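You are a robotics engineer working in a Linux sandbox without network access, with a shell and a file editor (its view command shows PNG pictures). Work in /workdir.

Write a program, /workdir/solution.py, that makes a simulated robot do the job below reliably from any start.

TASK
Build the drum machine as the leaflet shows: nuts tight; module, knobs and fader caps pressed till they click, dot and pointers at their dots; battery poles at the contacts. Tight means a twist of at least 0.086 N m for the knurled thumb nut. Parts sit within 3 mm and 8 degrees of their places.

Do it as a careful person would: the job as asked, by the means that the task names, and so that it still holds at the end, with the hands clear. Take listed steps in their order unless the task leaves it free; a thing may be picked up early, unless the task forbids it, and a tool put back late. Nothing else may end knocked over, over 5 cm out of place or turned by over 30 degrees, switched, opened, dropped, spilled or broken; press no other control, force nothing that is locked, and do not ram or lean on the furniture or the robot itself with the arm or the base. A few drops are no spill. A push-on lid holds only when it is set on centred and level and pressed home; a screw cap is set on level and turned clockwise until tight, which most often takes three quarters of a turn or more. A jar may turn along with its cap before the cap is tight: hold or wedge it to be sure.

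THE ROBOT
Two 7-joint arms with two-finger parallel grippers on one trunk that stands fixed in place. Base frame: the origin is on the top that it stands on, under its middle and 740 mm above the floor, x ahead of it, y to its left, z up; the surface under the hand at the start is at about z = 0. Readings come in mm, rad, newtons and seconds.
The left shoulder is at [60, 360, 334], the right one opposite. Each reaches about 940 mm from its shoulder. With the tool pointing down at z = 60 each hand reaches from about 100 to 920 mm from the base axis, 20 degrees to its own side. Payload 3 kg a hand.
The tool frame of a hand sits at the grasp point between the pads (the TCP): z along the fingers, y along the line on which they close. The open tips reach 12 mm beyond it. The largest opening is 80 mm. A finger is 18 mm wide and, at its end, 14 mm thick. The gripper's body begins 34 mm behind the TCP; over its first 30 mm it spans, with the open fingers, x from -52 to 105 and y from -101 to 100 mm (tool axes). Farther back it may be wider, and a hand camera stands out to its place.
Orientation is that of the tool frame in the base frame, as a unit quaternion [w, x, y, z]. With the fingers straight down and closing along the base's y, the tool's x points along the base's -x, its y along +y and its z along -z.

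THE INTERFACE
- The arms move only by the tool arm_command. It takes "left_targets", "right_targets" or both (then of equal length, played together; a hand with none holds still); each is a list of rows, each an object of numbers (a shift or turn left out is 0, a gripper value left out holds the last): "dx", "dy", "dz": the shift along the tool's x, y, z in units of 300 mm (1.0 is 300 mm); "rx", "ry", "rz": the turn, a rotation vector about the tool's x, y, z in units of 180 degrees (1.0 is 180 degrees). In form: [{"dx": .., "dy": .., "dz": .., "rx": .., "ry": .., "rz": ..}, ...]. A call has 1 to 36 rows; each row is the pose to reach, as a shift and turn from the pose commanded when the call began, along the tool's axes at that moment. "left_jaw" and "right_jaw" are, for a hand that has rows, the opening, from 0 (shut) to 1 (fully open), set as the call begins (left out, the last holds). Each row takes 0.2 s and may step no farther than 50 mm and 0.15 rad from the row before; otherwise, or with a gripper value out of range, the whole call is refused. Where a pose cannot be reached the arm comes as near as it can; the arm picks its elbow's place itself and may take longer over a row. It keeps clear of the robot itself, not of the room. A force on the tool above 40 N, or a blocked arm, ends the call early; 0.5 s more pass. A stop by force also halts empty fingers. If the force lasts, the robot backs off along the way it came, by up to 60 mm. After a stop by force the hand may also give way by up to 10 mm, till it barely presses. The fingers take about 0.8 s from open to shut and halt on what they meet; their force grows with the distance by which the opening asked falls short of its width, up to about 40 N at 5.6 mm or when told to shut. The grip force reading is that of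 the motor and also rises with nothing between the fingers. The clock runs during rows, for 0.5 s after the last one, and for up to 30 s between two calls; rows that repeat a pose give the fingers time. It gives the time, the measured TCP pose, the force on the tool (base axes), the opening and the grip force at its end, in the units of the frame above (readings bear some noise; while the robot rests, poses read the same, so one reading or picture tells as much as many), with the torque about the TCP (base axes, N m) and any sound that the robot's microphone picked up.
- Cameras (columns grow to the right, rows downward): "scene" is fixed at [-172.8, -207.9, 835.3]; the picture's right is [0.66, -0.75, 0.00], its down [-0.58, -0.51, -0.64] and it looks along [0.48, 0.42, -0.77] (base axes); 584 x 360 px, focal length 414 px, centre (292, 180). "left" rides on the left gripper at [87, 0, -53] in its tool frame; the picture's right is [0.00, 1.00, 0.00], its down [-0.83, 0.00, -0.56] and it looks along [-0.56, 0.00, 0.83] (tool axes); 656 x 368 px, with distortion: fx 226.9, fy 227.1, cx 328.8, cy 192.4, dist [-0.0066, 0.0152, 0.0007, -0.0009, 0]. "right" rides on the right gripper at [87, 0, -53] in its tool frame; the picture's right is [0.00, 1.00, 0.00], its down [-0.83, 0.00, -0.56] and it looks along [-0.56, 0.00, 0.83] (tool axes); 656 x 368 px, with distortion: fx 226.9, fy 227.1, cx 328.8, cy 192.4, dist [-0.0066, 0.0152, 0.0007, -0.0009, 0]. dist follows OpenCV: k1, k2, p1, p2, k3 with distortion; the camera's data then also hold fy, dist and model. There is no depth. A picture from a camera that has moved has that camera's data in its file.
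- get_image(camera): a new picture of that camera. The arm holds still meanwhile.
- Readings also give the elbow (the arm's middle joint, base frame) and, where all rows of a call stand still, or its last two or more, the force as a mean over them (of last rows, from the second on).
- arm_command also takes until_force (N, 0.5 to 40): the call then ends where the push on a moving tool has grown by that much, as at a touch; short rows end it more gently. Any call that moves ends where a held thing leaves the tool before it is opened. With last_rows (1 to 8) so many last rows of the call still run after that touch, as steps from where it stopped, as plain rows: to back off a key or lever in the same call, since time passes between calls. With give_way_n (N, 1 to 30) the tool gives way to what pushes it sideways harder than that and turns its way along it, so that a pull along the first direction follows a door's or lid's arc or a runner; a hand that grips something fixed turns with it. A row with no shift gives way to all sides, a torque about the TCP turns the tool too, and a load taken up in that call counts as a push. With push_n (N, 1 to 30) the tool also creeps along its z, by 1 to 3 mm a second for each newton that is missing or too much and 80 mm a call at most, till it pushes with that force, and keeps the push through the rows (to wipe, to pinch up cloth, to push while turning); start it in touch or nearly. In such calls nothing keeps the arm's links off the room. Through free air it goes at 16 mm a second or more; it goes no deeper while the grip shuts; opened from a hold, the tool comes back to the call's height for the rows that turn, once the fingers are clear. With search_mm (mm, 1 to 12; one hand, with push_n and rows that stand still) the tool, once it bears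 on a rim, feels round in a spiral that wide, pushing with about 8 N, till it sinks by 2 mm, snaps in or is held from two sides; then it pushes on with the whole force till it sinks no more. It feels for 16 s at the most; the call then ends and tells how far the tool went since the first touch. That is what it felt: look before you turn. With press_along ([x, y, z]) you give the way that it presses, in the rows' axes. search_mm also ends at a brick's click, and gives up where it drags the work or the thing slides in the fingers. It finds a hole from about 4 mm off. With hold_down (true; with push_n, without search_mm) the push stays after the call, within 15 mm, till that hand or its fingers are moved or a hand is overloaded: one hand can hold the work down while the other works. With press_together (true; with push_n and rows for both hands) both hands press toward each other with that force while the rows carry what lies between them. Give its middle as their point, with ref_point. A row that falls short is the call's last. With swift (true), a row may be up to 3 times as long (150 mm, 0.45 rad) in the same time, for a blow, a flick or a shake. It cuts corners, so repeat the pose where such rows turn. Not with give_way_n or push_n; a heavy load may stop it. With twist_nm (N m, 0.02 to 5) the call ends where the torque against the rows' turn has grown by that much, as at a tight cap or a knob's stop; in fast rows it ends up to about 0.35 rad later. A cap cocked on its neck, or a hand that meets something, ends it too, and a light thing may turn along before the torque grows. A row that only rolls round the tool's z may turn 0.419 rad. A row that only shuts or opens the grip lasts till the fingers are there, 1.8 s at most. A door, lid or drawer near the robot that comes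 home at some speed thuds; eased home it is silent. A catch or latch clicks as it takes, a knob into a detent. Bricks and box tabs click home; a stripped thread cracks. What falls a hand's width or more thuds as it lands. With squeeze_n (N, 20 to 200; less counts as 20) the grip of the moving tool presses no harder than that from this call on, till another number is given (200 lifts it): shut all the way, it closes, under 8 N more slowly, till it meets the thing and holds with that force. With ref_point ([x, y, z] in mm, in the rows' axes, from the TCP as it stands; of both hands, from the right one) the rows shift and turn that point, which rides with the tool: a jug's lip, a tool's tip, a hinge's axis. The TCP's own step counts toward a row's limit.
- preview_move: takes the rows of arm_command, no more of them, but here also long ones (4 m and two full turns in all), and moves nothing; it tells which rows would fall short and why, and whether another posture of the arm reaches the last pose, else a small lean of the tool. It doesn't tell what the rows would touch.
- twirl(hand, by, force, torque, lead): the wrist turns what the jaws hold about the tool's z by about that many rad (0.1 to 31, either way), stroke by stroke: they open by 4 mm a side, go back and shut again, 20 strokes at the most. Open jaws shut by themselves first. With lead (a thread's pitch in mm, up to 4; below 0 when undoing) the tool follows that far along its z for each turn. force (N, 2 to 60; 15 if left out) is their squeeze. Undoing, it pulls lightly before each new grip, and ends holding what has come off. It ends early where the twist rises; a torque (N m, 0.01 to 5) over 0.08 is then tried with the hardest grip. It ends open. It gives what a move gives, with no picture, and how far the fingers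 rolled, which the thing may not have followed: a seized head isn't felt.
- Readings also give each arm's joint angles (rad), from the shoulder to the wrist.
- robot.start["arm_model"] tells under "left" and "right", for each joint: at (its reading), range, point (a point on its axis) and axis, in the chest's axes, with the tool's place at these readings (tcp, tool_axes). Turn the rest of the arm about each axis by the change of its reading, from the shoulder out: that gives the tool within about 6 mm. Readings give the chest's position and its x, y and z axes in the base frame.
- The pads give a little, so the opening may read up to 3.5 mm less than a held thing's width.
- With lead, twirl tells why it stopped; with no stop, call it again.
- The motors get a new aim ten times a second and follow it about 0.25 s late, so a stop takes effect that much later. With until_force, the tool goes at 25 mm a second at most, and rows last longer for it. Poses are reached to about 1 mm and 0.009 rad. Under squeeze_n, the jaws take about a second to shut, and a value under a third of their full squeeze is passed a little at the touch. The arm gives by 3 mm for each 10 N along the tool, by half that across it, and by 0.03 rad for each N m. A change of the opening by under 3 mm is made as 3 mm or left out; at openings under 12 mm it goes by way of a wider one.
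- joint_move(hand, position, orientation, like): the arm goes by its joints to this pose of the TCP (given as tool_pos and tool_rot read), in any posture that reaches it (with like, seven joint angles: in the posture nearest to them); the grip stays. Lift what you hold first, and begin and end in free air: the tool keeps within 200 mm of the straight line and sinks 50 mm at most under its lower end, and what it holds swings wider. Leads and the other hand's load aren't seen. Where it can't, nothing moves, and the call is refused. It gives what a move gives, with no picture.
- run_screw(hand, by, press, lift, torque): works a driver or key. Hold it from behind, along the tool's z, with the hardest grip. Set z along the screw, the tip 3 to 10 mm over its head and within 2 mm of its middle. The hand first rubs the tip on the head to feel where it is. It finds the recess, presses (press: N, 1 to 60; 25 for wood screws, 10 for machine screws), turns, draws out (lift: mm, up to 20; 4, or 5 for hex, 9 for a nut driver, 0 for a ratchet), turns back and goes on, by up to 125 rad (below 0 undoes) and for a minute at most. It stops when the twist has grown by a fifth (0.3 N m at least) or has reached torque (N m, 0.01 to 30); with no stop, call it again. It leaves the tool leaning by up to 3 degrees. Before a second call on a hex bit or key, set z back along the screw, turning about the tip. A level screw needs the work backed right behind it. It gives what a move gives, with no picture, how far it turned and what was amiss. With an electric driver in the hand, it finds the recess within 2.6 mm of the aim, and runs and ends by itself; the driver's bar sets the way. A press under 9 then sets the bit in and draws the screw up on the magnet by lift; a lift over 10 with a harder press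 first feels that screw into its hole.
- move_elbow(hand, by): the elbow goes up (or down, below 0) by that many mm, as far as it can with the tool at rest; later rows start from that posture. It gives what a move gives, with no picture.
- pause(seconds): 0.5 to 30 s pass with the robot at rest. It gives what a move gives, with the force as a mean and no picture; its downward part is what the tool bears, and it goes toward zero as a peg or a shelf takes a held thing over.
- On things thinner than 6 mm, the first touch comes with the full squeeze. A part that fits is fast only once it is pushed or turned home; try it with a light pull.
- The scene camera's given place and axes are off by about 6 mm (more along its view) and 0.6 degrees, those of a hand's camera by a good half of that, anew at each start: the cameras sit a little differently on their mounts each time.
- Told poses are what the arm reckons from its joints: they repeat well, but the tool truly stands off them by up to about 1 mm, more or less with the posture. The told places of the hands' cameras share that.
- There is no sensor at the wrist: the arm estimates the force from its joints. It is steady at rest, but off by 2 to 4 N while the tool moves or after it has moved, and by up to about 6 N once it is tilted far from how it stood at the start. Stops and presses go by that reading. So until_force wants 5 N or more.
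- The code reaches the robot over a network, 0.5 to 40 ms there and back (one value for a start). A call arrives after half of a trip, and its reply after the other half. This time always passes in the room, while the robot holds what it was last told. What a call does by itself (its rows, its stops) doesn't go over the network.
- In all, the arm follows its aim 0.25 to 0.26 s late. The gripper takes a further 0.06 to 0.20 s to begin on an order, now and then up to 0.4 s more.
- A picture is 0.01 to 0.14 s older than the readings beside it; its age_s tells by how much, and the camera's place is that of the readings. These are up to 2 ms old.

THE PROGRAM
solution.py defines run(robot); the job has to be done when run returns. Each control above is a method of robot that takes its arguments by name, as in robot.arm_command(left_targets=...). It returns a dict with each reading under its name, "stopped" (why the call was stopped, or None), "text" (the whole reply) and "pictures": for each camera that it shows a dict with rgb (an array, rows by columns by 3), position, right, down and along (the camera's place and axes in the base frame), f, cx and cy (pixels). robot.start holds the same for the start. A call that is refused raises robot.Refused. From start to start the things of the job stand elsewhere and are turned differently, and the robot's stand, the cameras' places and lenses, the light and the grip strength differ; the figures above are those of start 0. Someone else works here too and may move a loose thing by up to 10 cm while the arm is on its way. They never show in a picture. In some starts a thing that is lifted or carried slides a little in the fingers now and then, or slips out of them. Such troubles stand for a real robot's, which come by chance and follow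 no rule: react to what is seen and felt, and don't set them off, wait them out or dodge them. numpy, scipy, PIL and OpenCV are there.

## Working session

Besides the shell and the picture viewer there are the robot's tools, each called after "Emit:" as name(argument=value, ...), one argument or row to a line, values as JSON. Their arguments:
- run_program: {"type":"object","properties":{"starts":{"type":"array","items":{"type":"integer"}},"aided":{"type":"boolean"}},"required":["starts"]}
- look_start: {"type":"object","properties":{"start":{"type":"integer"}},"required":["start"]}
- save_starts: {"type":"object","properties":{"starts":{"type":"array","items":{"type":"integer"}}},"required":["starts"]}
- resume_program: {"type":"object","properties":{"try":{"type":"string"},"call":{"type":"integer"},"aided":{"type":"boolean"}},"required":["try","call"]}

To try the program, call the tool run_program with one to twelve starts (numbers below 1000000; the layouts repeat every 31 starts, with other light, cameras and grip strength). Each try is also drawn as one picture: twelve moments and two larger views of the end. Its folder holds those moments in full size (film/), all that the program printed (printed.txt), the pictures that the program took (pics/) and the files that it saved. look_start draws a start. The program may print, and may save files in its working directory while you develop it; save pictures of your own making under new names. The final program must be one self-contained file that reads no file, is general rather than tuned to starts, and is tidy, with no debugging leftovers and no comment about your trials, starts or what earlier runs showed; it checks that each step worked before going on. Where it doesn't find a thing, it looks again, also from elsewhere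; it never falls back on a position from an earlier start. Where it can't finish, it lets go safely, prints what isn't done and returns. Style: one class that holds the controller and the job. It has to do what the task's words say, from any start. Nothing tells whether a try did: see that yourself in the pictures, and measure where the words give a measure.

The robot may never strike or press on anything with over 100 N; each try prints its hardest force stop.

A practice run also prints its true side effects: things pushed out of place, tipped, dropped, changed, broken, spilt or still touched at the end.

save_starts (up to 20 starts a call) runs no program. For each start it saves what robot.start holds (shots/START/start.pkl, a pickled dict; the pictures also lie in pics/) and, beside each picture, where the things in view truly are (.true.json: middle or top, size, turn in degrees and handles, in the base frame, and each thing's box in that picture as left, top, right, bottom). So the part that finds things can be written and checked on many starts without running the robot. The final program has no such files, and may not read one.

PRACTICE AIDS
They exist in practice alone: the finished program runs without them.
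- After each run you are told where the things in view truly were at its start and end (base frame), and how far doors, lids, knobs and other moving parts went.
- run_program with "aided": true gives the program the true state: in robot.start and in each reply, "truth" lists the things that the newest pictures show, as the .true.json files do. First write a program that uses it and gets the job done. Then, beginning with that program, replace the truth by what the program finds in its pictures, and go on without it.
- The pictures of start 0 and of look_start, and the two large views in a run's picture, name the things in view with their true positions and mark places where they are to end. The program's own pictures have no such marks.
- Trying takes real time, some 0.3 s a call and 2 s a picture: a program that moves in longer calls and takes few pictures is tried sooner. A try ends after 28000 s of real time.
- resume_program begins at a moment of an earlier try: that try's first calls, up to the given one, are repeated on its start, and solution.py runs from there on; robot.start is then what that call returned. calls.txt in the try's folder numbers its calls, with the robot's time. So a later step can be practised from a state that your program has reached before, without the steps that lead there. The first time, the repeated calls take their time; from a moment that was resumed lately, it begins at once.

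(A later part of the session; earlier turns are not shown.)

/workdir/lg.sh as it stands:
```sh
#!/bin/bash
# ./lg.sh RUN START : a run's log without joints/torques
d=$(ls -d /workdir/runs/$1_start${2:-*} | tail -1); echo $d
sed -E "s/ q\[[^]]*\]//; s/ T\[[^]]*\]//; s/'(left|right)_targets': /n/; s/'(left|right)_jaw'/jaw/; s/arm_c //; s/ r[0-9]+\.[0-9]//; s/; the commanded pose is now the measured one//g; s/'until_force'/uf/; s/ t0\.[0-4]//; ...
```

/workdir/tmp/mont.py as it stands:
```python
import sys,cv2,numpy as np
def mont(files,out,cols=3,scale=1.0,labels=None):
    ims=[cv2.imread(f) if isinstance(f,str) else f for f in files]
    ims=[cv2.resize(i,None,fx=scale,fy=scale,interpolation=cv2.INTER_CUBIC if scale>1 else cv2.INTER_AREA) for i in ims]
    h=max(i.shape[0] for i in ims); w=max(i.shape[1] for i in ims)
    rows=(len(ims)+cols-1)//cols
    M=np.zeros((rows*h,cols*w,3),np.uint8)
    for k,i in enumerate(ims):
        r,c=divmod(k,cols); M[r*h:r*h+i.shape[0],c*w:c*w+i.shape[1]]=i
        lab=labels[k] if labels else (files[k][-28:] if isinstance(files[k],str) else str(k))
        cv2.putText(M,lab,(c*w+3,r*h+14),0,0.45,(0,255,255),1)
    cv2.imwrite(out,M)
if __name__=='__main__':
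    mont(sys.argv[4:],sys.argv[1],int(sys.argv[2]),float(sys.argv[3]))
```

```bash
cd /workdir && ls && wc -l src/*.py && cat build.sh
```

```text
__pycache__
build.sh
dev
dg.sh
lg.sh
pics
runs
shots
sm.sh
solution.py
src
start0
tmp
   182 src/00_head.py
    69 src/10_geom.py
    80 src/20_kin.py
    75 src/25_room.py
    69 src/30_motion.py
   251 src/35_travel.py
   163 src/40_vision.py
    61 src/45_case.py
   241 src/48_find.py
    88 src/50_survey.py
   201 src/55_plan.py
   168 src/60_watch.py
   196 src/65_handle.py
   154 src/68_stray.py
   217 src/70_job.py
     3 src/99_run.py
  2218 total
#!/bin/bash
# ./build.sh            -> final solution.py ; ./build.sh dev/x.py -> practice build with logging
cd /workdir
if [ -z "$1" ]; then cat src/[0-9]*.py > solution.py; else cat src/[0-9]*.py dev/base.py "$@" > solution.py; fi
cat src/[0-9]*.py > tmp/core.py
python3 -m py_compile solution.py && wc -l solution.py
```

```bash
cd /workdir && cat src/48_find.py src/50_survey.py
```

```text
    # ------------------------------------------------------------------ finding things

    @staticmethod
    def _tones(view):
        """A picture's red and blue, taken against its green, and its brightness; all as logarithms."""
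        logs = np.log(view.rgb + 6)
        return np.dstack([logs[..., 0] - logs[..., 1], logs[..., 2] - logs[..., 1], logs.mean(2)])

    def _table_tone(self, views):
        """The commonest tone that a camera's views show on the middle of the table."""
        points = np.array(list(product(range(100, 551, 5), range(-500, 601, 5), [0.0])))
        tones = []
        for view in views:
            pixels = self._project(view, points)
            column, row = pixels[~self._lookup(self._finger_mask(view), pixels, True)].astype(int).T
            tones.append(self._tones(view)[row, column])
        tones = np.vstack(tones)
        counts, reds, blues = np.histogram2d(*tones.T[:2], 200, [(-1, 1), (-1, 1)])
        red, blue = np.unravel_index(ndimage.gaussian_filter(counts, 1.5).argmax(), counts.shape)
        return np.median(tones[np.hypot(tones[:, 0] - reds[red], tones[:, 1] - blues[blue]) < 0.07], 0)

    def _tint(self, view):
        """Adds to a view how its pixels' tones differ from the table's, and from that their hue and saturation."""
        if hasattr(view, "tint"):
            return view
        view.tint = tint = self._tones(view) - self.table_tint[view.camera]
        view.fingers = self._finger_mask(view)
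        like = np.hypot(tint[..., 0], tint[..., 1]) < 0.09
        if like.mean() > 0.1:
            tint[..., 2] -= np.median(tint[like, 2])
        cast = np.minimum(tint[..., :2] @ SHADOW_CAST, -0.24 * tint[..., 2]).clip(0, 0.3)
        tint[..., :2] -= cast[..., None] * SHADOW_CAST
        view.saturation = np.hypot(tint[..., 0], tint[..., 1])
        view.hue = np.degrees(np.arctan2(np.maximum(tint[..., 1], -0.9), tint[..., 0]))
        view.table = (view.saturation < 0.09) & (np.abs(tint[..., 2] + 0.3) < 0.95) & ~view.fingers
        view.table = cv2.medianBlur(view.table.astype(np.uint8), 3) > 0
        return view

    def _coloured(self, view, colour):
        if colour == "black":
            grey = (view.saturation < 0.3) & ~view.table & ~view.fingers
            return ndimage.binary_dilation(grey & (view.tint[..., 2] < -0.2), iterations=3, mask=grey)
        low, high, least = COLOURS[colour]
        mask = ((view.hue - low) % 360 < high - low) & (view.saturation > least) & ~view.fingers
        if colour == "cream":
            return mask & (view.saturation < 0.35) & (view.tint[..., 2] > 0.1)
        return mask & ~self._coloured(view, "red") if colour == "orange" else mask

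    def _blobs(self, view, colour, shown=True, filled=0.6):
        """The patches of a colour, each with its convex outline and the share of table around it."""
        size = int(np.clip(2 * view.focal[0] / view.centre[2], 1, 4))
        kernel = cv2.getStructuringElement(cv2.MORPH_ELLIPSE, (2 * size + 1,) * 2)
        mask = cv2.morphologyEx((self._coloured(view, colour) & shown).astype(np.uint8), cv2.MORPH_CLOSE, kernel)
        mask = cv2.morphologyEx(mask, cv2.MORPH_OPEN, cv2.getStructuringElement(cv2.MORPH_CROSS, (3, 3)))
        for contour in cv2.findContours(mask, cv2.RETR_LIST, cv2.CHAIN_APPROX_SIMPLE)[0]:
            hull = cv2.convexHull(contour)[:, 0].astype(np.float32)
            area = cv2.contourArea(hull)
            if area > 14 and -cv2.contourArea(contour, oriented=True) > filled * area:
                moments = cv2.moments(hull)
                middle = np.array([moments["m10"], moments["m01"]]) / moments["m00"]
                rim = self._along(np.c_[hull - middle, np.zeros(len(hull))], 2.0)[:, :2]
                rim += rim / np.linalg.norm(rim, axis=1, keepdims=True) * (2.5 + size)
                free = self._lookup(view.table, middle + rim, False).mean()
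                yield SimpleNamespace(hull=hull, area=area, middle=middle, free=free)

    def _match(self, view, blob, kind, level=0.0):
        """The pose in which a part that stands at some level covers a patch best, and how well."""
        corners = self._corners(*SOLIDS[kind])
        inside = corners.mean(0)
        place = self._backproject(view, blob.middle, level + inside[2])
        best = 0.0, None
        for yaw in range(0, SYMMETRY[kind] or 1, 6):
            pose = self._pose(yaw=yaw)
            pose[:3, 3] = place - pose[:3, :3] @ inside
            hull = cv2.convexHull(self._project(view, self._apply(pose, corners)).astype(np.float32))
            area = cv2.contourArea(hull)
            if not 0.35 < blob.area / max(area, 1) < 2.2:
                break
            common = cv2.intersectConvexConvex(hull, blob.hull)[0]
            best = max(best, (common / (area + blob.area - common), pose), key=lambda pair: pair[0])
        return best

    def _sightings(self, view, sorts=STOCK):
        """The small parts that a view shows on the table."""
        self._tint(view)
        held = self.held.get(view.camera)
        load = self._hulls(held.thing.kind, view.tool @ held.pose) if held else []
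        covered = self._paint(view, self._hulls("case", self.case.pose, BULK) + load)
        found = []
        for colour in sorted({colour for _, colour in sorts}):
            for blob in self._blobs(view, colour):
                if self._lookup(covered, blob.middle, False):
                    continue
                for kind in [kind for kind, own in sorts if own == colour and blob.free > 0.3]:
                    cover, pose = self._match(view, blob, kind)
                    if cover > 0.45:
                        found.append(SimpleNamespace(kind=kind, colour=colour, pose=pose, view=view,
                                                     score=cover * min(1.0, 0.3 + blob.free)))
        return found

    def _parts_in(self, views, sorts=STOCK):
        """The small parts that several views agree on, the surest first."""
        sightings = sorted((seen for view in views for seen in self._sightings(view, sorts)),
                           key=lambda seen: -seen.score)
        parts = []
        while sightings:
            part = sightings[0]
            same = [seen for seen in sightings if self._sort(seen) == self._sort(part) and self._apart(seen, part) < 16]
            sightings = [seen for seen in sightings if not any(seen is other for other in same)]
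            weights = [seen.score * (seen.view.centre[2] / np.linalg.norm(seen.view.centre - seen.pose[:3, 3])) ** 4
                       for seen in same]
            place = np.average([seen.pose[:3, 3] for seen in same], 0, weights)
            part = self._thing(*self._sort(part), same[np.argmax(weights)].pose.copy(), sum(seen.score for seen in same))
            part.pose[:3, 3], part.likeness = place, same[0].score
            for view in views:
                pixel = self._project(view, place + [0, 0, 8])
                if not any(seen.view is view for seen in same) and not self._lookup(view.fingers, pixel, True):
                    part.score -= 0.6 if self._lookup(view.table, pixel, False) else 0.2
            parts.append(part)
        kept = []
        for part in sorted(parts, key=lambda part: -part.score * part.likeness ** 3 - (part.kind == "battery")):
            if part.score > 0.3 and all(self._distance(other, part.pose[:3, 3]) > 6 for other in kept):
                kept.append(part)
        return kept

    @staticmethod
    def _thing(kind, colour, pose, score=1.0):
        """A thing of the kit.

        doubts counts the close looks that did not bear it out. It is astray if it does not stand
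        upright on the table, inverted if it is known to stand on its head though it looks upright,
        and axis is what it was last tipped about.
        """
        return SimpleNamespace(kind=kind, colour=colour, pose=pose, score=score, measured=False, doubts=0,
                               astray=False, inverted=False, axis=np.zeros(3))

    @staticmethod
    def _sort(part):
        return part.kind, part.colour

    @staticmethod
    def _apart(one, other):
        return np.linalg.norm(one.pose[:2, 3] - other.pose[:2, 3])

    def _grid(self, height):
        """The middles of the map's cells, at a height."""
        cells = np.moveaxis(np.indices(MAP_SHAPE), 0, -1) * MAP_CELL + MAP_CORNER
        return np.dstack([cells, np.full(MAP_SHAPE, height)])

    def _rectangles(self, views, length, width, height, count):
        """The poses in which a rectangle at some height best fills a gap in the table that views show."""
        grid = self._grid(height)
        pixels = [self._project(self._tint(view), grid) for view in views]
        table = np.sum([self._lookup(view.table, at, False) for view, at in zip(views, pixels)], 0)
        seen = np.sum([~self._lookup(view.fingers, at, True) for view, at in zip(views, pixels)], 0)
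        filled = np.maximum((seen - 3 * table) / np.maximum(seen, 1), -1).astype(np.float32)
        around = np.moveaxis(np.indices((71, 71)) - 35, 0, -1) * MAP_CELL
        yaws = np.arange(0, 180, 3)
        scores = []
        for yaw in yaws:
            out = (np.abs(around @ self._pose(yaw=yaw)[:2, :2]) - [length / 2, width / 2]).max(2)
            kernel = np.where(out < -20, 0.15, np.clip(-out / 5, -1, 1) * (out < 15)).astype(np.float32)
            scores.append(cv2.filter2D(filled, -1, kernel / np.abs(kernel).sum()))
        best = np.max(scores, 0)
        peaks = np.argwhere((best == ndimage.maximum_filter(best, 9)) & (best > 0.3))
        peaks = sorted(map(tuple, peaks), key=lambda cell: -best[cell])[:count]
        return [self._pose(*grid[cell][:2], 0.0, yaws[np.argmax(scores, 0)[cell]]) for cell in peaks]

    def _find_large(self, kind, views):
        """The empty case or the loose plate: the best fit among the gaps of its size, or None."""
        length, width, height = (234.0, 186.0, 30.0) if kind == "case" else (208.0, 180.0, 3.0)
        fits = []
        for guess in self._rectangles(views, length, width, height, 6):
            showing = sorted(views, key=lambda view: -self._showing(view, guess))[:2]
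            for view in showing:
                shots = self._case_shots(view) if kind == "case" else self._part_shots(view, kind)
                fits += [self._fit(shots, guess @ self._pose(yaw=yaw), ON_TABLE, (7, 5, 3, 2, 2)) for yaw in (0, 180)]
        best = max(fits, key=lambda fit: fit.share * fit.matched, default=None)
        return self._thing(kind, "cream", best.pose, best.share) if best and best.share > 0.55 else None

    def _showing(self, view, pose):
        """How much of a large thing a view shows, and how squarely."""
        points = self._apply(pose, [(x, y, 20) for x in range(-100, 101, 40) for y in range(-80, 81, 40)])
        shown = ~self._lookup(self._tint(view).fingers, self._project(view, points), True)
        return shown.mean() ** 2 * view.centre[2] / np.linalg.norm(view.centre - pose[:3, 3])

    def _carve(self, views):
        """Takes out of the map all that lies on or above the lines of sight to the bare table."""
        for view in views:
            patches = ndimage.label(ndimage.binary_erosion(self._tint(view).table, np.ones((3, 3))))[0]
            bare = (patches > 0) & (np.bincount(patches.ravel())[patches] > 2500)
            cells = np.argwhere(self.solid)
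            points = np.c_[cells[:, 1:] * MAP_CELL + MAP_CORNER, MAP_LEVELS[cells[:, 0]]]
            passed = self._lookup(bare, self._project(view, points), False) & (points[:, 2] < view.centre[2] - 30)
            self.solid[tuple(cells[passed].T)] = False
            self.solid = np.logical_and.accumulate(self.solid)
        ground = self._grid(0.0)
        depths = np.flatnonzero((~self.solid[0]).sum(1) >= 12)
        self.wall = max(self.wall, ground[depths.max(initial=0), 0, 0])
        own = ground[..., 0] < 60
        for arm in self.arms.values():
            own |= np.linalg.norm(ground[..., :2] - arm.shoulder[:2], axis=2) < 100
        self.solid[:, own | (np.linalg.norm(ground, axis=2) < 90)] = False
        self._unmap(self._things())
        self._slope_leaflets(ground[..., 0])
        self._unmap([])

    def _unmap(self, things):
        """Takes things of the kit out of the map, and works out the distances to what is left in it."""
        ground = self._grid(0.0)
        for thing in things:
            small = thing.kind in SYMMETRY
            covered = self._distance(thing, ground) < (14 if small else 22)
            footprint = self._distance(thing, ground + [0, 0, 8]) < 3
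            patches = ndimage.label(self.solid[0])[0]
            own = np.isin(patches, patches[footprint]) & self.solid[0]
            if small and (self._distance(thing, ground[own]) < 25).all():
                covered &= ~self.solid[0]
                covered |= own
            elif small and self.solid[MAP_LEVELS == 30][0][covered].sum() > footprint.sum():
                covered &= ~self.solid[MAP_LEVELS == 70][0]
            self.solid[:, covered] = False
        for level, solid in zip(self.distances, self.solid):
            level[:] = (cv2.distanceTransform((~solid).astype(np.uint8), cv2.DIST_L2, 5) - 0.5) * MAP_CELL

    def _mapped(self, part):
        """The height of what the map holds at a part's place."""
        row, column = np.clip(np.round((part.pose[:2, 3] - MAP_CORNER) / MAP_CELL).astype(int), 0, np.array(MAP_SHAPE) - 1)
        return MAP_LEVELS[self.solid[:, row, column]].max(initial=0)

    def _slope_leaflets(self, depth):
        """Cuts the map back to the leaning faces of the leaflets, known by their long, straight feet."""
        before_wall = self.solid[0, depth[:, 0] < self.wall - 45]
        fronts = depth[np.maximum(len(before_wall) - np.logical_and.accumulate(before_wall[::-1]).sum(0), 0), 0]
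        places, counts = np.unique(fronts[(fronts > 300) & (fronts < self.wall - 100)], return_counts=True)
        if counts.max(initial=0) > 20:
            foot = places[counts.argmax()]
            along = ndimage.binary_closing(np.abs(fronts - foot) <= 15, np.ones(12))
            along = ndimage.binary_opening(along, np.ones(30))
            face = (depth - foot + 5) / np.tan(np.radians(LEAFLET_LEAN))
            self.solid[(MAP_LEVELS[:, None, None] > np.maximum(face - 5, 0)) & (depth > foot - 16) & along] = False
    # ------------------------------------------------------------------ survey

    def _rise(self):
        """Takes both hands from where they start to a height that clears all that stands about."""
        for hand in HANDS:
            x, _, z = self.aim[hand][:3, 3]
            self._line(hand, self._shifted(self.aim[hand], x=min(0, 590 - x), z=max(0, 370 - z)), rest=0)

    def _take_over(self, hand, point):
        """Gets the other arm out of the way of work at a point."""
        self._park(self._other(hand), point)

    def _survey(self):
        """Maps the room, finds the kit and calibrates both cameras."""
        self._rise()
        views = []
        for hand in HANDS:
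            self._take_over(hand, np.array([320.0, 60.0]))
            own = list(filter(None, [self._look(hand, x, y) for x, y in SURVEY_SPOTS[hand]]))
            if not own:
                raise self.Trouble(f"the {hand} camera cannot get over the table")
            self.table_tint[hand] = self._table_tone(own)
            views += own
        self.case = self._find_large("case", views)
        if not self.case:
            raise self.Trouble("the case is not to be seen")
        self._carve(views)
        for hand in reversed(HANDS):
            self._calibrate(hand, [view for view in views if view.camera == hand])
        self.loose = list(filter(None, [self._find_large("plate", views)]))
        for part in self._parts_in(views):
            if sum(self._sort(part) == self._sort(other) for other in self.loose) < STOCK[self._sort(part)]:
                self.loose.append(part)
        self.solid[:] = True
        self._carve(views)

    def _calibrate(self, hand, views):
        """Finds how a hand's camera sits on its mount, from several sides of the empty case.

        The board is found in each picture by itself first; then one mount has to explain them all.
        """
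        def misses(values):
            placed = self._apply(self._twisted(self.case.pose, values[:3] @ ON_TABLE), points)
            return np.concatenate([values[3:] * np.repeat([0.1, 1.0], 3)]
                                  + [(self._project(view, placed, values[3:]) - pixels).ravel() for view, pixels in seen])

        views = [view for view in views if self._showing(view, self.case.pose) > 0.4] + self._circle([hand], self.case.pose, 3)
        shots = [self._case_shots(view)[0] for view in views]
        ways = list(zip(np.eye(3), (range(-14, 15, 2), range(-14, 15, 2), (-6, 0, 6))))
        fits = [self._fit([shot], self._hunt([shot], self.case.pose, ways), np.eye(6), (5, 3, 2, 2), stiffness=0.1)
                for shot in shots]
        points = self._board_edges()[::8, :3]
        seen = [(view, self._project(view, self._apply(fit.pose, points))) for view, fit in zip(views, fits) if fit.share > 0.65]
        rough = least_squares(misses, np.zeros(9), loss="soft_l1").x
        fit = self._fit(shots, self._twisted(self.case.pose, rough[:3] @ ON_TABLE), ON_TABLE, (3, 2, 2), rough[3:])
        if len(seen) < 3 or fit.share < 0.65:
            raise self.Trouble(f"the {hand} camera's pictures of the case do not agree")
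        self.case.pose, self.mount[hand] = fit.pose, fit.mount

    def _circle(self, hands, pose, count):
        """Close pictures of a place on the table, from sides that lie far apart."""
        goals = []
        for hand, yaw, (x, y) in product(hands, range(0, 360, 45), [(0, 0), (70, 0), (-70, 0), (0, 70), (0, -70)]):
            goal = self._reach(hand, [pose @ self._down(x, y, 115, yaw)], near=self._joints(hand),
                               other_joints=self._rest_posture(self._other(hand), pose[:3, 3]))
            if goal:
                goal.cost += np.hypot(x, y) / 100 + 2 * (hand in self.parked) + max(SWING_GAP - goal.gap, 0) / 4
                goals.append(goal)
        views = []
        for _ in range(min(count + 3, len(goals))):
            goal, *goals = sorted(goals, key=lambda goal: goal.cost)
            with suppress(self.Trouble):
                views.append(self._view_from(goal))
            if len(views) == count:
                break
            for other in goals:
                other.cost += 1.5 * (1 + goal.pose[:3, 0] @ other.pose[:3, 0]) ** 2 + 2 * (other.hand != goal.hand)
        if not views:
            raise self.Trouble("no camera can get close enough")
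        return views

    def _view_from(self, goal):
        """Takes a hand to a goal and gives its camera's picture from there, once it is at rest."""
        self._take_over(goal.hand, goal.pose[:3, 3])
        self._travel(goal)
        self._play(goal.hand, [self.aim[goal.hand]])
        return self._snap(goal.hand)
```

```bash
cd /workdir && ./build.sh && cat tmp/off.py && ./lg.sh 050 279 | head -80; ls runs/050_start279 runs/050_start279/pics | head -60
```

```text
2218 solution.py
import sys,pickle,numpy as np,cv2
sys.path.insert(0,'/workdir/tmp')
from types import SimpleNamespace as NS
from core import *
from mont import mont
np.set_printoptions(precision=2, suppress=True, linewidth=220)
def builder(start=5,cls=DrumMachineBuilder):
    st=pickle.load(open(f'/workdir/shots/{start}/start.pkl','rb'))
    return cls(NS(start=st))
def blur(v):
    w=NS(**vars(v)); w.raw=v.rgb; w.rgb=cv2.GaussianBlur(v.rgb.astype(np.float32),(0,0),.6); w.light=cv2.GaussianBlur((v.rgb.astype(np.float32)/255)**2.2,(0,0),.6); return w
def views(run):
    import glob
    d=glob.glob(f'/workdir/runs/{int(run):03d}_*')[0]
    return [blur(v) for v in pickle.load(open(d+'/pics.pkl','rb'))]
def oldview(p):
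    T=np.eye(4); T[:3,3],T[:3,:3]=p[p['cam']+'_pose']
    return blur(NS(camera=p['cam'],rgb=p['rgb'],centre=np.array(p['position'],float),axes=np.stack([p['right'],p['down'],p['along']],1),focal=np.array([p['f'],p.get('fy',p['f'])]),middle=np.array([p['cx'],p['cy']]),dist=np.array(p.get('dist',np.zeros(5))),tool=T,width=p[p['cam']+'_w'],tag=p['tag']))
def gam(im,g=0.65): return (255*(np.clip(im,0,255)/255.)**g).astype(np.uint8)
def crop(b,v,centre,half=40,s=5,pts=(),g=.65,mount=None):
    u=b._project(v,centre,mount); x0,y0=u-half
    M=np.array([[s,0,-x0*s],[0,s,-y0*s]],float)
    im=np.ascontiguousarray(gam(cv2.warpAffine(v.raw,M,(int(2*half*s),)*2,flags=cv2.INTER_CUBIC),g)[...,::-1])
    for P,col in pts:
        for q in (b._project(v,P,mount) if P.shape[1]==3 else P): cv2.circle(im,(int(round((q[0]-x0)*s)),int(round((q[1]-y0)*s))),1,col,-1)
    return im
def ortho(b,v,pose,box,s=4,z=0,g=.65):
    x0,x1,y0,y1=box
    X,Y=np.meshgrid(x0+(np.arange(int((x1-x0)*s))+.5)/s,y1-(np.arange(int((y1-y0)*s))+.5)/s)
    uv=b._project(v,b._apply(pose,np.stack([X,Y,np.full_like(X,z)],-1))).astype(np.float32)
    return np.ascontiguousarray(gam(cv2.remap(v.raw,uv[...,0],uv[...,1],cv2.INTER_CUBIC),g)[...,::-1])
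def sh(b,p): return f"{p[:3,3]} y{b._yaw(p):.2f} t{np.degrees(np.arccos(min(1,abs(p[2,2])))):.1f}"
def sviews(run,s):
    return [blur(v) for v in pickle.load(open(f'/workdir/runs/{int(run):03d}_start{s}/pics.pkl','rb'))]
import glob
def world(s):
    d=sorted(glob.glob(f'/workdir/runs/0[23][07-9]_start{s}/world.pkl'))[-1]
    b=builder(s); vars(b).update(pickle.load(open(d,'rb'))); b.distances=b.distances.astype(np.float32)
    V=[blur(v) for v in pickle.load(open(d.replace('world','pics'),'rb'))]
    b.state=dict(b.state)
    for h in HANDS: b.state[h+'_joint angles']=(b._rest_posture(h,b.case.pose[:3,3])*b.arms[h].signs).tolist()
    return b,V
import os
_world=world
def world(s,fresh=False):
    b,V=_world(s); f=f'/workdir/tmp/map{s}.pkl'
    if fresh or not os.path.exists(f):
        b.solid[:]=True; b._carve(V[:-4]); pickle.dump((np.packbits(b.solid),b.distances.astype(np.float16)),open(f,'wb'))
    so,d=pickle.load(open(f,'rb')); b.solid=np.unpackbits(so)[:b.solid.size].reshape(b.solid.shape)>0; b.distances=d.astype(np.float32)
    return b,V

import json,re
class Lazy:
    def __init__(s,d):
        s.files=sorted([f for f in glob.glob(d+'/pics/*.png') if not os.path.basename(f).startswith('000')],key=lambda f:int(os.path.basename(f).split('_')[0]))
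        if os.path.exists(d+'/meta.pkl'): s.meta=pickle.load(open(d+'/meta.pkl','rb'))
        else:
            s.meta=[]; w={'l':80.,'r':80.}; case=pickle.load(open(d+'/world.pkl','rb'))['case'].pose
            for l in open(d+'/log.txt'):
                m=re.match(r' +#\d+ \S+ ([lr]) \{.* w([-\d.]+) g',l)
                if m: w[m[1]]=float(m[2])
                m=re.match(r' +#\d+ pic (\d+) (\w+) (.*)',l)
                if m:
                    p=json.load(open(s.files[int(m[1])][:-3]+'json')); ax=np.stack([p['right'],p['down'],p['along']],1)
                    T=np.eye(4); T[:3,:3]=ax@np.array([[0,1,0],[-.829,0,-.559],[-.559,0,.829]]); T[:3,3]=p['position']-T[:3,:3]@CAMERA
                    s.meta.append(NS(camera=m[2],centre=np.array(p['position']),axes=ax,focal=np.array([p['f'],p['fy']]),middle=np.array([p['cx'],p['cy']]),dist=np.array(p['dist'],float),tool=T,width=w[m[2][0]],tag=m[3],index=int(m[1]),case=case,loose=[],done=0,truth=None))
    def __len__(s): return len(s.meta)
    def __getitem__(s,i):
        if isinstance(i,slice): return [s[k] for k in range(*i.indices(len(s)))]
        v=NS(**vars(s.meta[i])); v.rgb=cv2.imread(s.files[s.meta[i].index])[...,::-1].copy(); return blur(v)
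_sviews=sviews
def sviews(run,s):
    d=f'/workdir/runs/{int(run):03d}_start{s}'
    return _sviews(run,s) if int(run)<36 else Lazy(d)
def rworld(run,s):
    b=builder(s%31); vars(b).update(pickle.load(open(f'/workdir/runs/{int(run):03d}_start{s}/world.pkl','rb'))); b.distances=b.distances.astype(np.float32)
    b.state=dict(b.state)
    for h in HANDS: b.state[h+'_joint angles']=(b._rest_posture(h,b.case.pose[:3,3])*b.arms[h].signs).tolist()
    return b,sviews(run,s)
_world2=world
def world(s,fresh=False):
    """the newest survey of a layout"""
    ds=[d for d in sorted(glob.glob('/workdir/runs/*_start*/world.pkl')) if int(d.split('/')[-2].split('start')[1])%31==s and int(d.split('/')[-2][:3])>=36]
    if not ds: return _world2(s,fresh)
    r,st=ds[-1].split('/')[-2].split('_start'); b,V=rworld(r,int(st)); b.runid=(r,st)
    return b,V[:16]
def resurvey(s,fresh=False):
    """a layout's survey worked out anew from its pictures (cached)"""
    b,V=world(s); f=f'/workdir/tmp/re{s}.pkl'
    if fresh or not os.path.exists(f):
        W=[v for v in V if v.tag=='survey' and v.centre[2]>400][:12]
        b.loose=[b._thing('plate','cream',p.pose) for p in b.loose if p.kind=='plate']
        for p in b._parts_in(W):
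            if sum(b._sort(p)==b._sort(o) for o in b.loose)<STOCK[b._sort(p)]: b.loose.append(p)
        b.solid[:]=True; b._carve(W); pickle.dump((b.loose,np.packbits(b.solid),b.distances.astype(np.float16)),open(f,'wb'))
    b.loose,so,d=pickle.load(open(f,'rb')); b.solid=np.unpackbits(so)[:b.solid.size].reshape(b.solid.shape)>0; b.distances=d.astype(np.float32)
    return b,V
/workdir/runs/050_start279
 #1 l {n1} -> [327.1 473.6 370.1] y0.1 F[0.7, -0.6, 0.3] w80.1 g0.0 t1 
 #2 r {n2} -> [590.1 3.1 370.1] y0.2 F[-0.6, 0.2, 1.5] w80.1 g0.0 t2 
 #3 joint r {} -> [409.6 -625.3 600.4] y-40.9 F[-2.1, 0.5, 2.0] w80.1 g0.1 t5 
 #4 joint r {} -> [320. -790.3 670.6] y-54.5 t6.4 F[-2.7, -0.1, 2.7] w80.1 g0.1 t8 
 #5 joint l {} -> [254.1 692.9 350.3] y60.2 t30.1 F[0.2, -1.1, -0.3] w80.1 g0.1 t10 
 #6 pic 0 left survey
 #7 joint l {} -> [483.1 664.2 350.7] y29.9 t30.1 F[-0.4, -0.8, -0.5] w80.1 g0.0 t12 
 #8 pic 1 left survey
 #9 joint l {} -> [607.8 495. 350.2] y-150.1 t30.1 F[2.3, -2.3, 2.0] w80.1 g0.1 t16 
 #10 pic 2 left survey
 #11 joint l {} -> [608. 425.4 350.3] y-150.1 t30.1 F[2.1, -1.2, 0.0] w80.1 g0.0 t17 
 #12 joint l {} -> [601.4 190.3 350.2] y-180.0 t29.9 F[3.0, -1.5, 1.1] w80.1 g0.1 t20 
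 #13 pic 3 left survey
 #14 joint l {} -> [442.9 246.3 350.7] y-30.1 t30.0 F[0.2, -1.6, 0.6] w80.1 g0.2 t24 
 #15 pic 4 left survey
 #16 joint l {} -> [193.9 118.1 350.4] y-60.2 t30.1 F[-0.4, -1.5, 0.8] w80.1 g0.0 t27 
 #17 pic 5 left survey
 #18 joint l {} -> [341.4 513.8 586.6] y-2.1 F[-0.2, -0.8, 0.4] w80.1 g0.1 t29 
 #19 joint l {} -> [312.5 783.3 677.1] y54.6 t6.7 F[1.6, -0.8, -0.4] w80.1 g0.2 t33 
 #20 joint r {} -> [437.2 -572.9 576.7] y-24.1 F[-1.7, 0.8, 1.6] w80.1 g0.0 t35 
 #21 joint r {} -> [194. -97.4 350.3] y60.3 t30.1 F[-0.2, 0.6, -0.6] w80.1 g0.2 t37 
 #22 pic 6 right survey
 #23 joint r {} -> [433. -35.5 350.8] y30.1 t30.3 F[0.2, 0.8, 0.5] w80.1 g0.1 t39 
 #24 pic 7 right survey
 #25 joint r {} -> [608. -96. 350.6] y150.2 t30.1 F[0.2, 0.6, 3.8] w80.1 g0.1 t42 
 #26 pic 8 right survey
 #27 joint r {} -> [607.3 -335.6 395.5] y149.8 t30.1 F[-0.8, 1.6, 3.9] w80.1 g0.1 t44 
 #28 joint r {} -> [608.4 -406. 350.2] y149.8 t30.0 F[-0.4, 0.2, 1.7] w80.1 g0.2 t46 
 #29 pic 9 right survey
 #30 joint r {} -> [482.2 -375.3 349.8] y30.0 t30.2 F[1.1, -0.2, -1.0] w80.1 g0.1 t49 
 #31 pic 10 right survey
 #32 joint r {} -> [312.3 -544.4 350.5] y-30.1 t30.2 F[-1.2, 0.1, -0.6] w80.1 g0.0 t51 
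 #33 pic 11 right survey
FOUND case None
 #34 l {n1} -> [312.3 783.3 677.2] y54.6 t6.7 F[0.2, -0.8, -0.3] w80.1 g0.0 t53 
 #35 r {n1} -> [312.3 -544.3 370.1] y-30.1 t30.1 F[-1.0, 0.2, 0.0] w80.1 g0.1 t54 
 #36 joint r {} -> [320.4 -790.2 670.5] y-54.4 t6.6 F[0.1, -0.2, 2.1] w80.1 g0.0 t57 
 #37 joint l {} -> [254.4 692.1 350.8] y59.9 t30.0 F[-1.0, 0.2, -0.4] w80.1 g0.1 t61 
 #38 pic 12 left survey
 #39 joint l {} -> [483.4 663.9 350. ] y29.8 t30.2 F[0.1, -0.7, -1.8] w80.1 g0.1 t63 
 #40 pic 13 left survey
 #41 joint l {} -> [608.1 495.5 350.6] y-150.1 t29.8 F[3.8, -0.6, -0.2] w80.1 g0.0 t67 
 #42 pic 14 left survey
 #43 joint l {} -> [608.1 427. 395.3] y-150.0 t29.8 F[1.9, -1.7, 1.1] w80.1 g0.1 t69 
 #44 joint l {} -> [600.9 189.6 350.1] y-179.9 t30.3 F[3.1, -2.1, 0.1] w80.1 g0.1 t70 
 #45 pic 15 left survey
 #46 joint l {} -> [442.1 245.8 350.1] y-29.7 t30.1 F[0.6, -2.4, 0.7] w80.1 g0.0 t74 
 #47 pic 16 left survey
 #48 joint l {} -> [194.1 118.6 350.3] y-60.0 t29.9 F[0.1, -1.1, 1.0] w80.1 g0.1 t76 
 #49 pic 17 left survey
 #50 joint l {} -> [340.7 514.3 586.2] y-2.2 F[1.9, -1.5, 0.4] w80.1 g0.1 t79 
 #51 joint l {} -> [312.1 783.7 677.4] y54.5 t6.9 F[1.0, -0.9, -0.3] w80.1 g0.1 t83 
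 #52 joint r {} -> [437.5 -573.3 574.8] y-24.1 F[-0.6, -0.4, -0.1] w80.1 g0.0 t85 
 #53 joint r {} -> [194. -97.4 350. ] y60.0 t30.0 F[-0.9, -1.3, 1.3] w80.1 g0.0 t87 
 #54 pic 18 right survey
 #55 joint r {} -> [432.9 -35.8 350.2] y30.0 t30.3 F[-0.9, -1.7, 2.5] w80.1 g0.2 t89 
 #56 pic 19 right survey
 #57 joint r {} -> [607.6 -95. 350.3] y150.2 t30.0 F[-1.4, 0.9, 1.5] w80.1 g0.2 t93 
 #58 pic 20 right survey
 #59 joint r {} -> [607.6 -335.7 395.2] y150.0 t29.7 F[-2.5, -0.3, 2.7] w80.1 g0.1 t94 
 #60 joint r {} -> [608. -406.2 350. ] y150.1 t29.8 F[-1.1, 0.7, 4.7] w80.1 g0.1 t96 
 #61 pic 21 right survey
 #62 joint r {} -> [482.2 -375. 350.7] y30.2 t29.8 F[-1.0, -1.3, 1.6] w80.1 g0.1 t99 
 #63 pic 22 right survey
 #64 joint r {} -> [312.9 -543.8 350.7] y-30.0 t29.8 F[-2.0, -1.5, 0.8] w80.1 g0.0 t101 
 #65 pic 23 right survey
FOUND case None
 #66 l {n1} -> [312.7 783.5 676.9] y54.5 t6.9 F[1.1, 0.7, 0.1] w80.1 g0.1 t103 
 #67 r {n1} -> [313.1 -544.4 369.7] y-30.0 t29.8 F[-2.1, -0.1, 0.9] w80.1 g0.1 t105 
 #68 joint r {} -> [320.8 -790.2 670.2] y-54.6 t6.3 F[-1.3, -0.1, 1.8] w80.1 g0.0 t108 
 #69 joint l {} -> [254.6 692.7 350.4] y60.0 t29.9 F[0.7, -0.5, -2.4] w80.1 g0.0 t112 
 #70 pic 24 left survey
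 #71 joint l {} -> [481.4 665.1 350.1] y30.1 t30.1 F[-0.5, 0.3, -1.1] w80.1 g0.2 t114 
 #72 pic 25 left survey
 #73 joint l {} -> [608. 495.6 350.7] y-149.9 t30.0 F[1.2, -1.3, 0.8] w80.1 g0.0 t119 
 #74 pic 26 left survey
 #75 joint l {} -> [607.3 426.8 350.5] y-149.7 t30.1 F[2.7, -1.4, 1.4] w80.1 g0.0 t121 
 #76 joint l {} -> [601. 190.2 350.6] y-179.9 t29.8 F[3.2, -1.7, 0.2] w80.1 g0.0 t122 
 #77 pic 27 left survey
runs/050_start279:
calls.txt
film
film.png
log.txt
meta.pkl
pics
printed.txt
solution.py
world.pkl

runs/050_start279/pics:
000_left.json
000_left.png
000_right.json
000_right.png
000_scene.json
000_scene.png
008_left.json
008_left.png
010_left.json
010_left.png
013_left.json
013_left.png
016_left.json
016_left.png
019_left.json
019_left.png
021_left.json
021_left.png
027_right.json
027_right.png
030_right.json
030_right.png
032_right.json
032_right.png
036_right.json
036_right.png
038_right.json
038_right.png
041_right.json
041_right.png
047_left.json
047_left.png
050_left.json
050_left.png
052_left.json
052_left.png
056_left.json
056_left.png
059_left.json
059_left.png
061_left.json
061_left.png
067_right.json
067_right.png
070_right.json
070_right.png
072_right.json
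072_right.png
```

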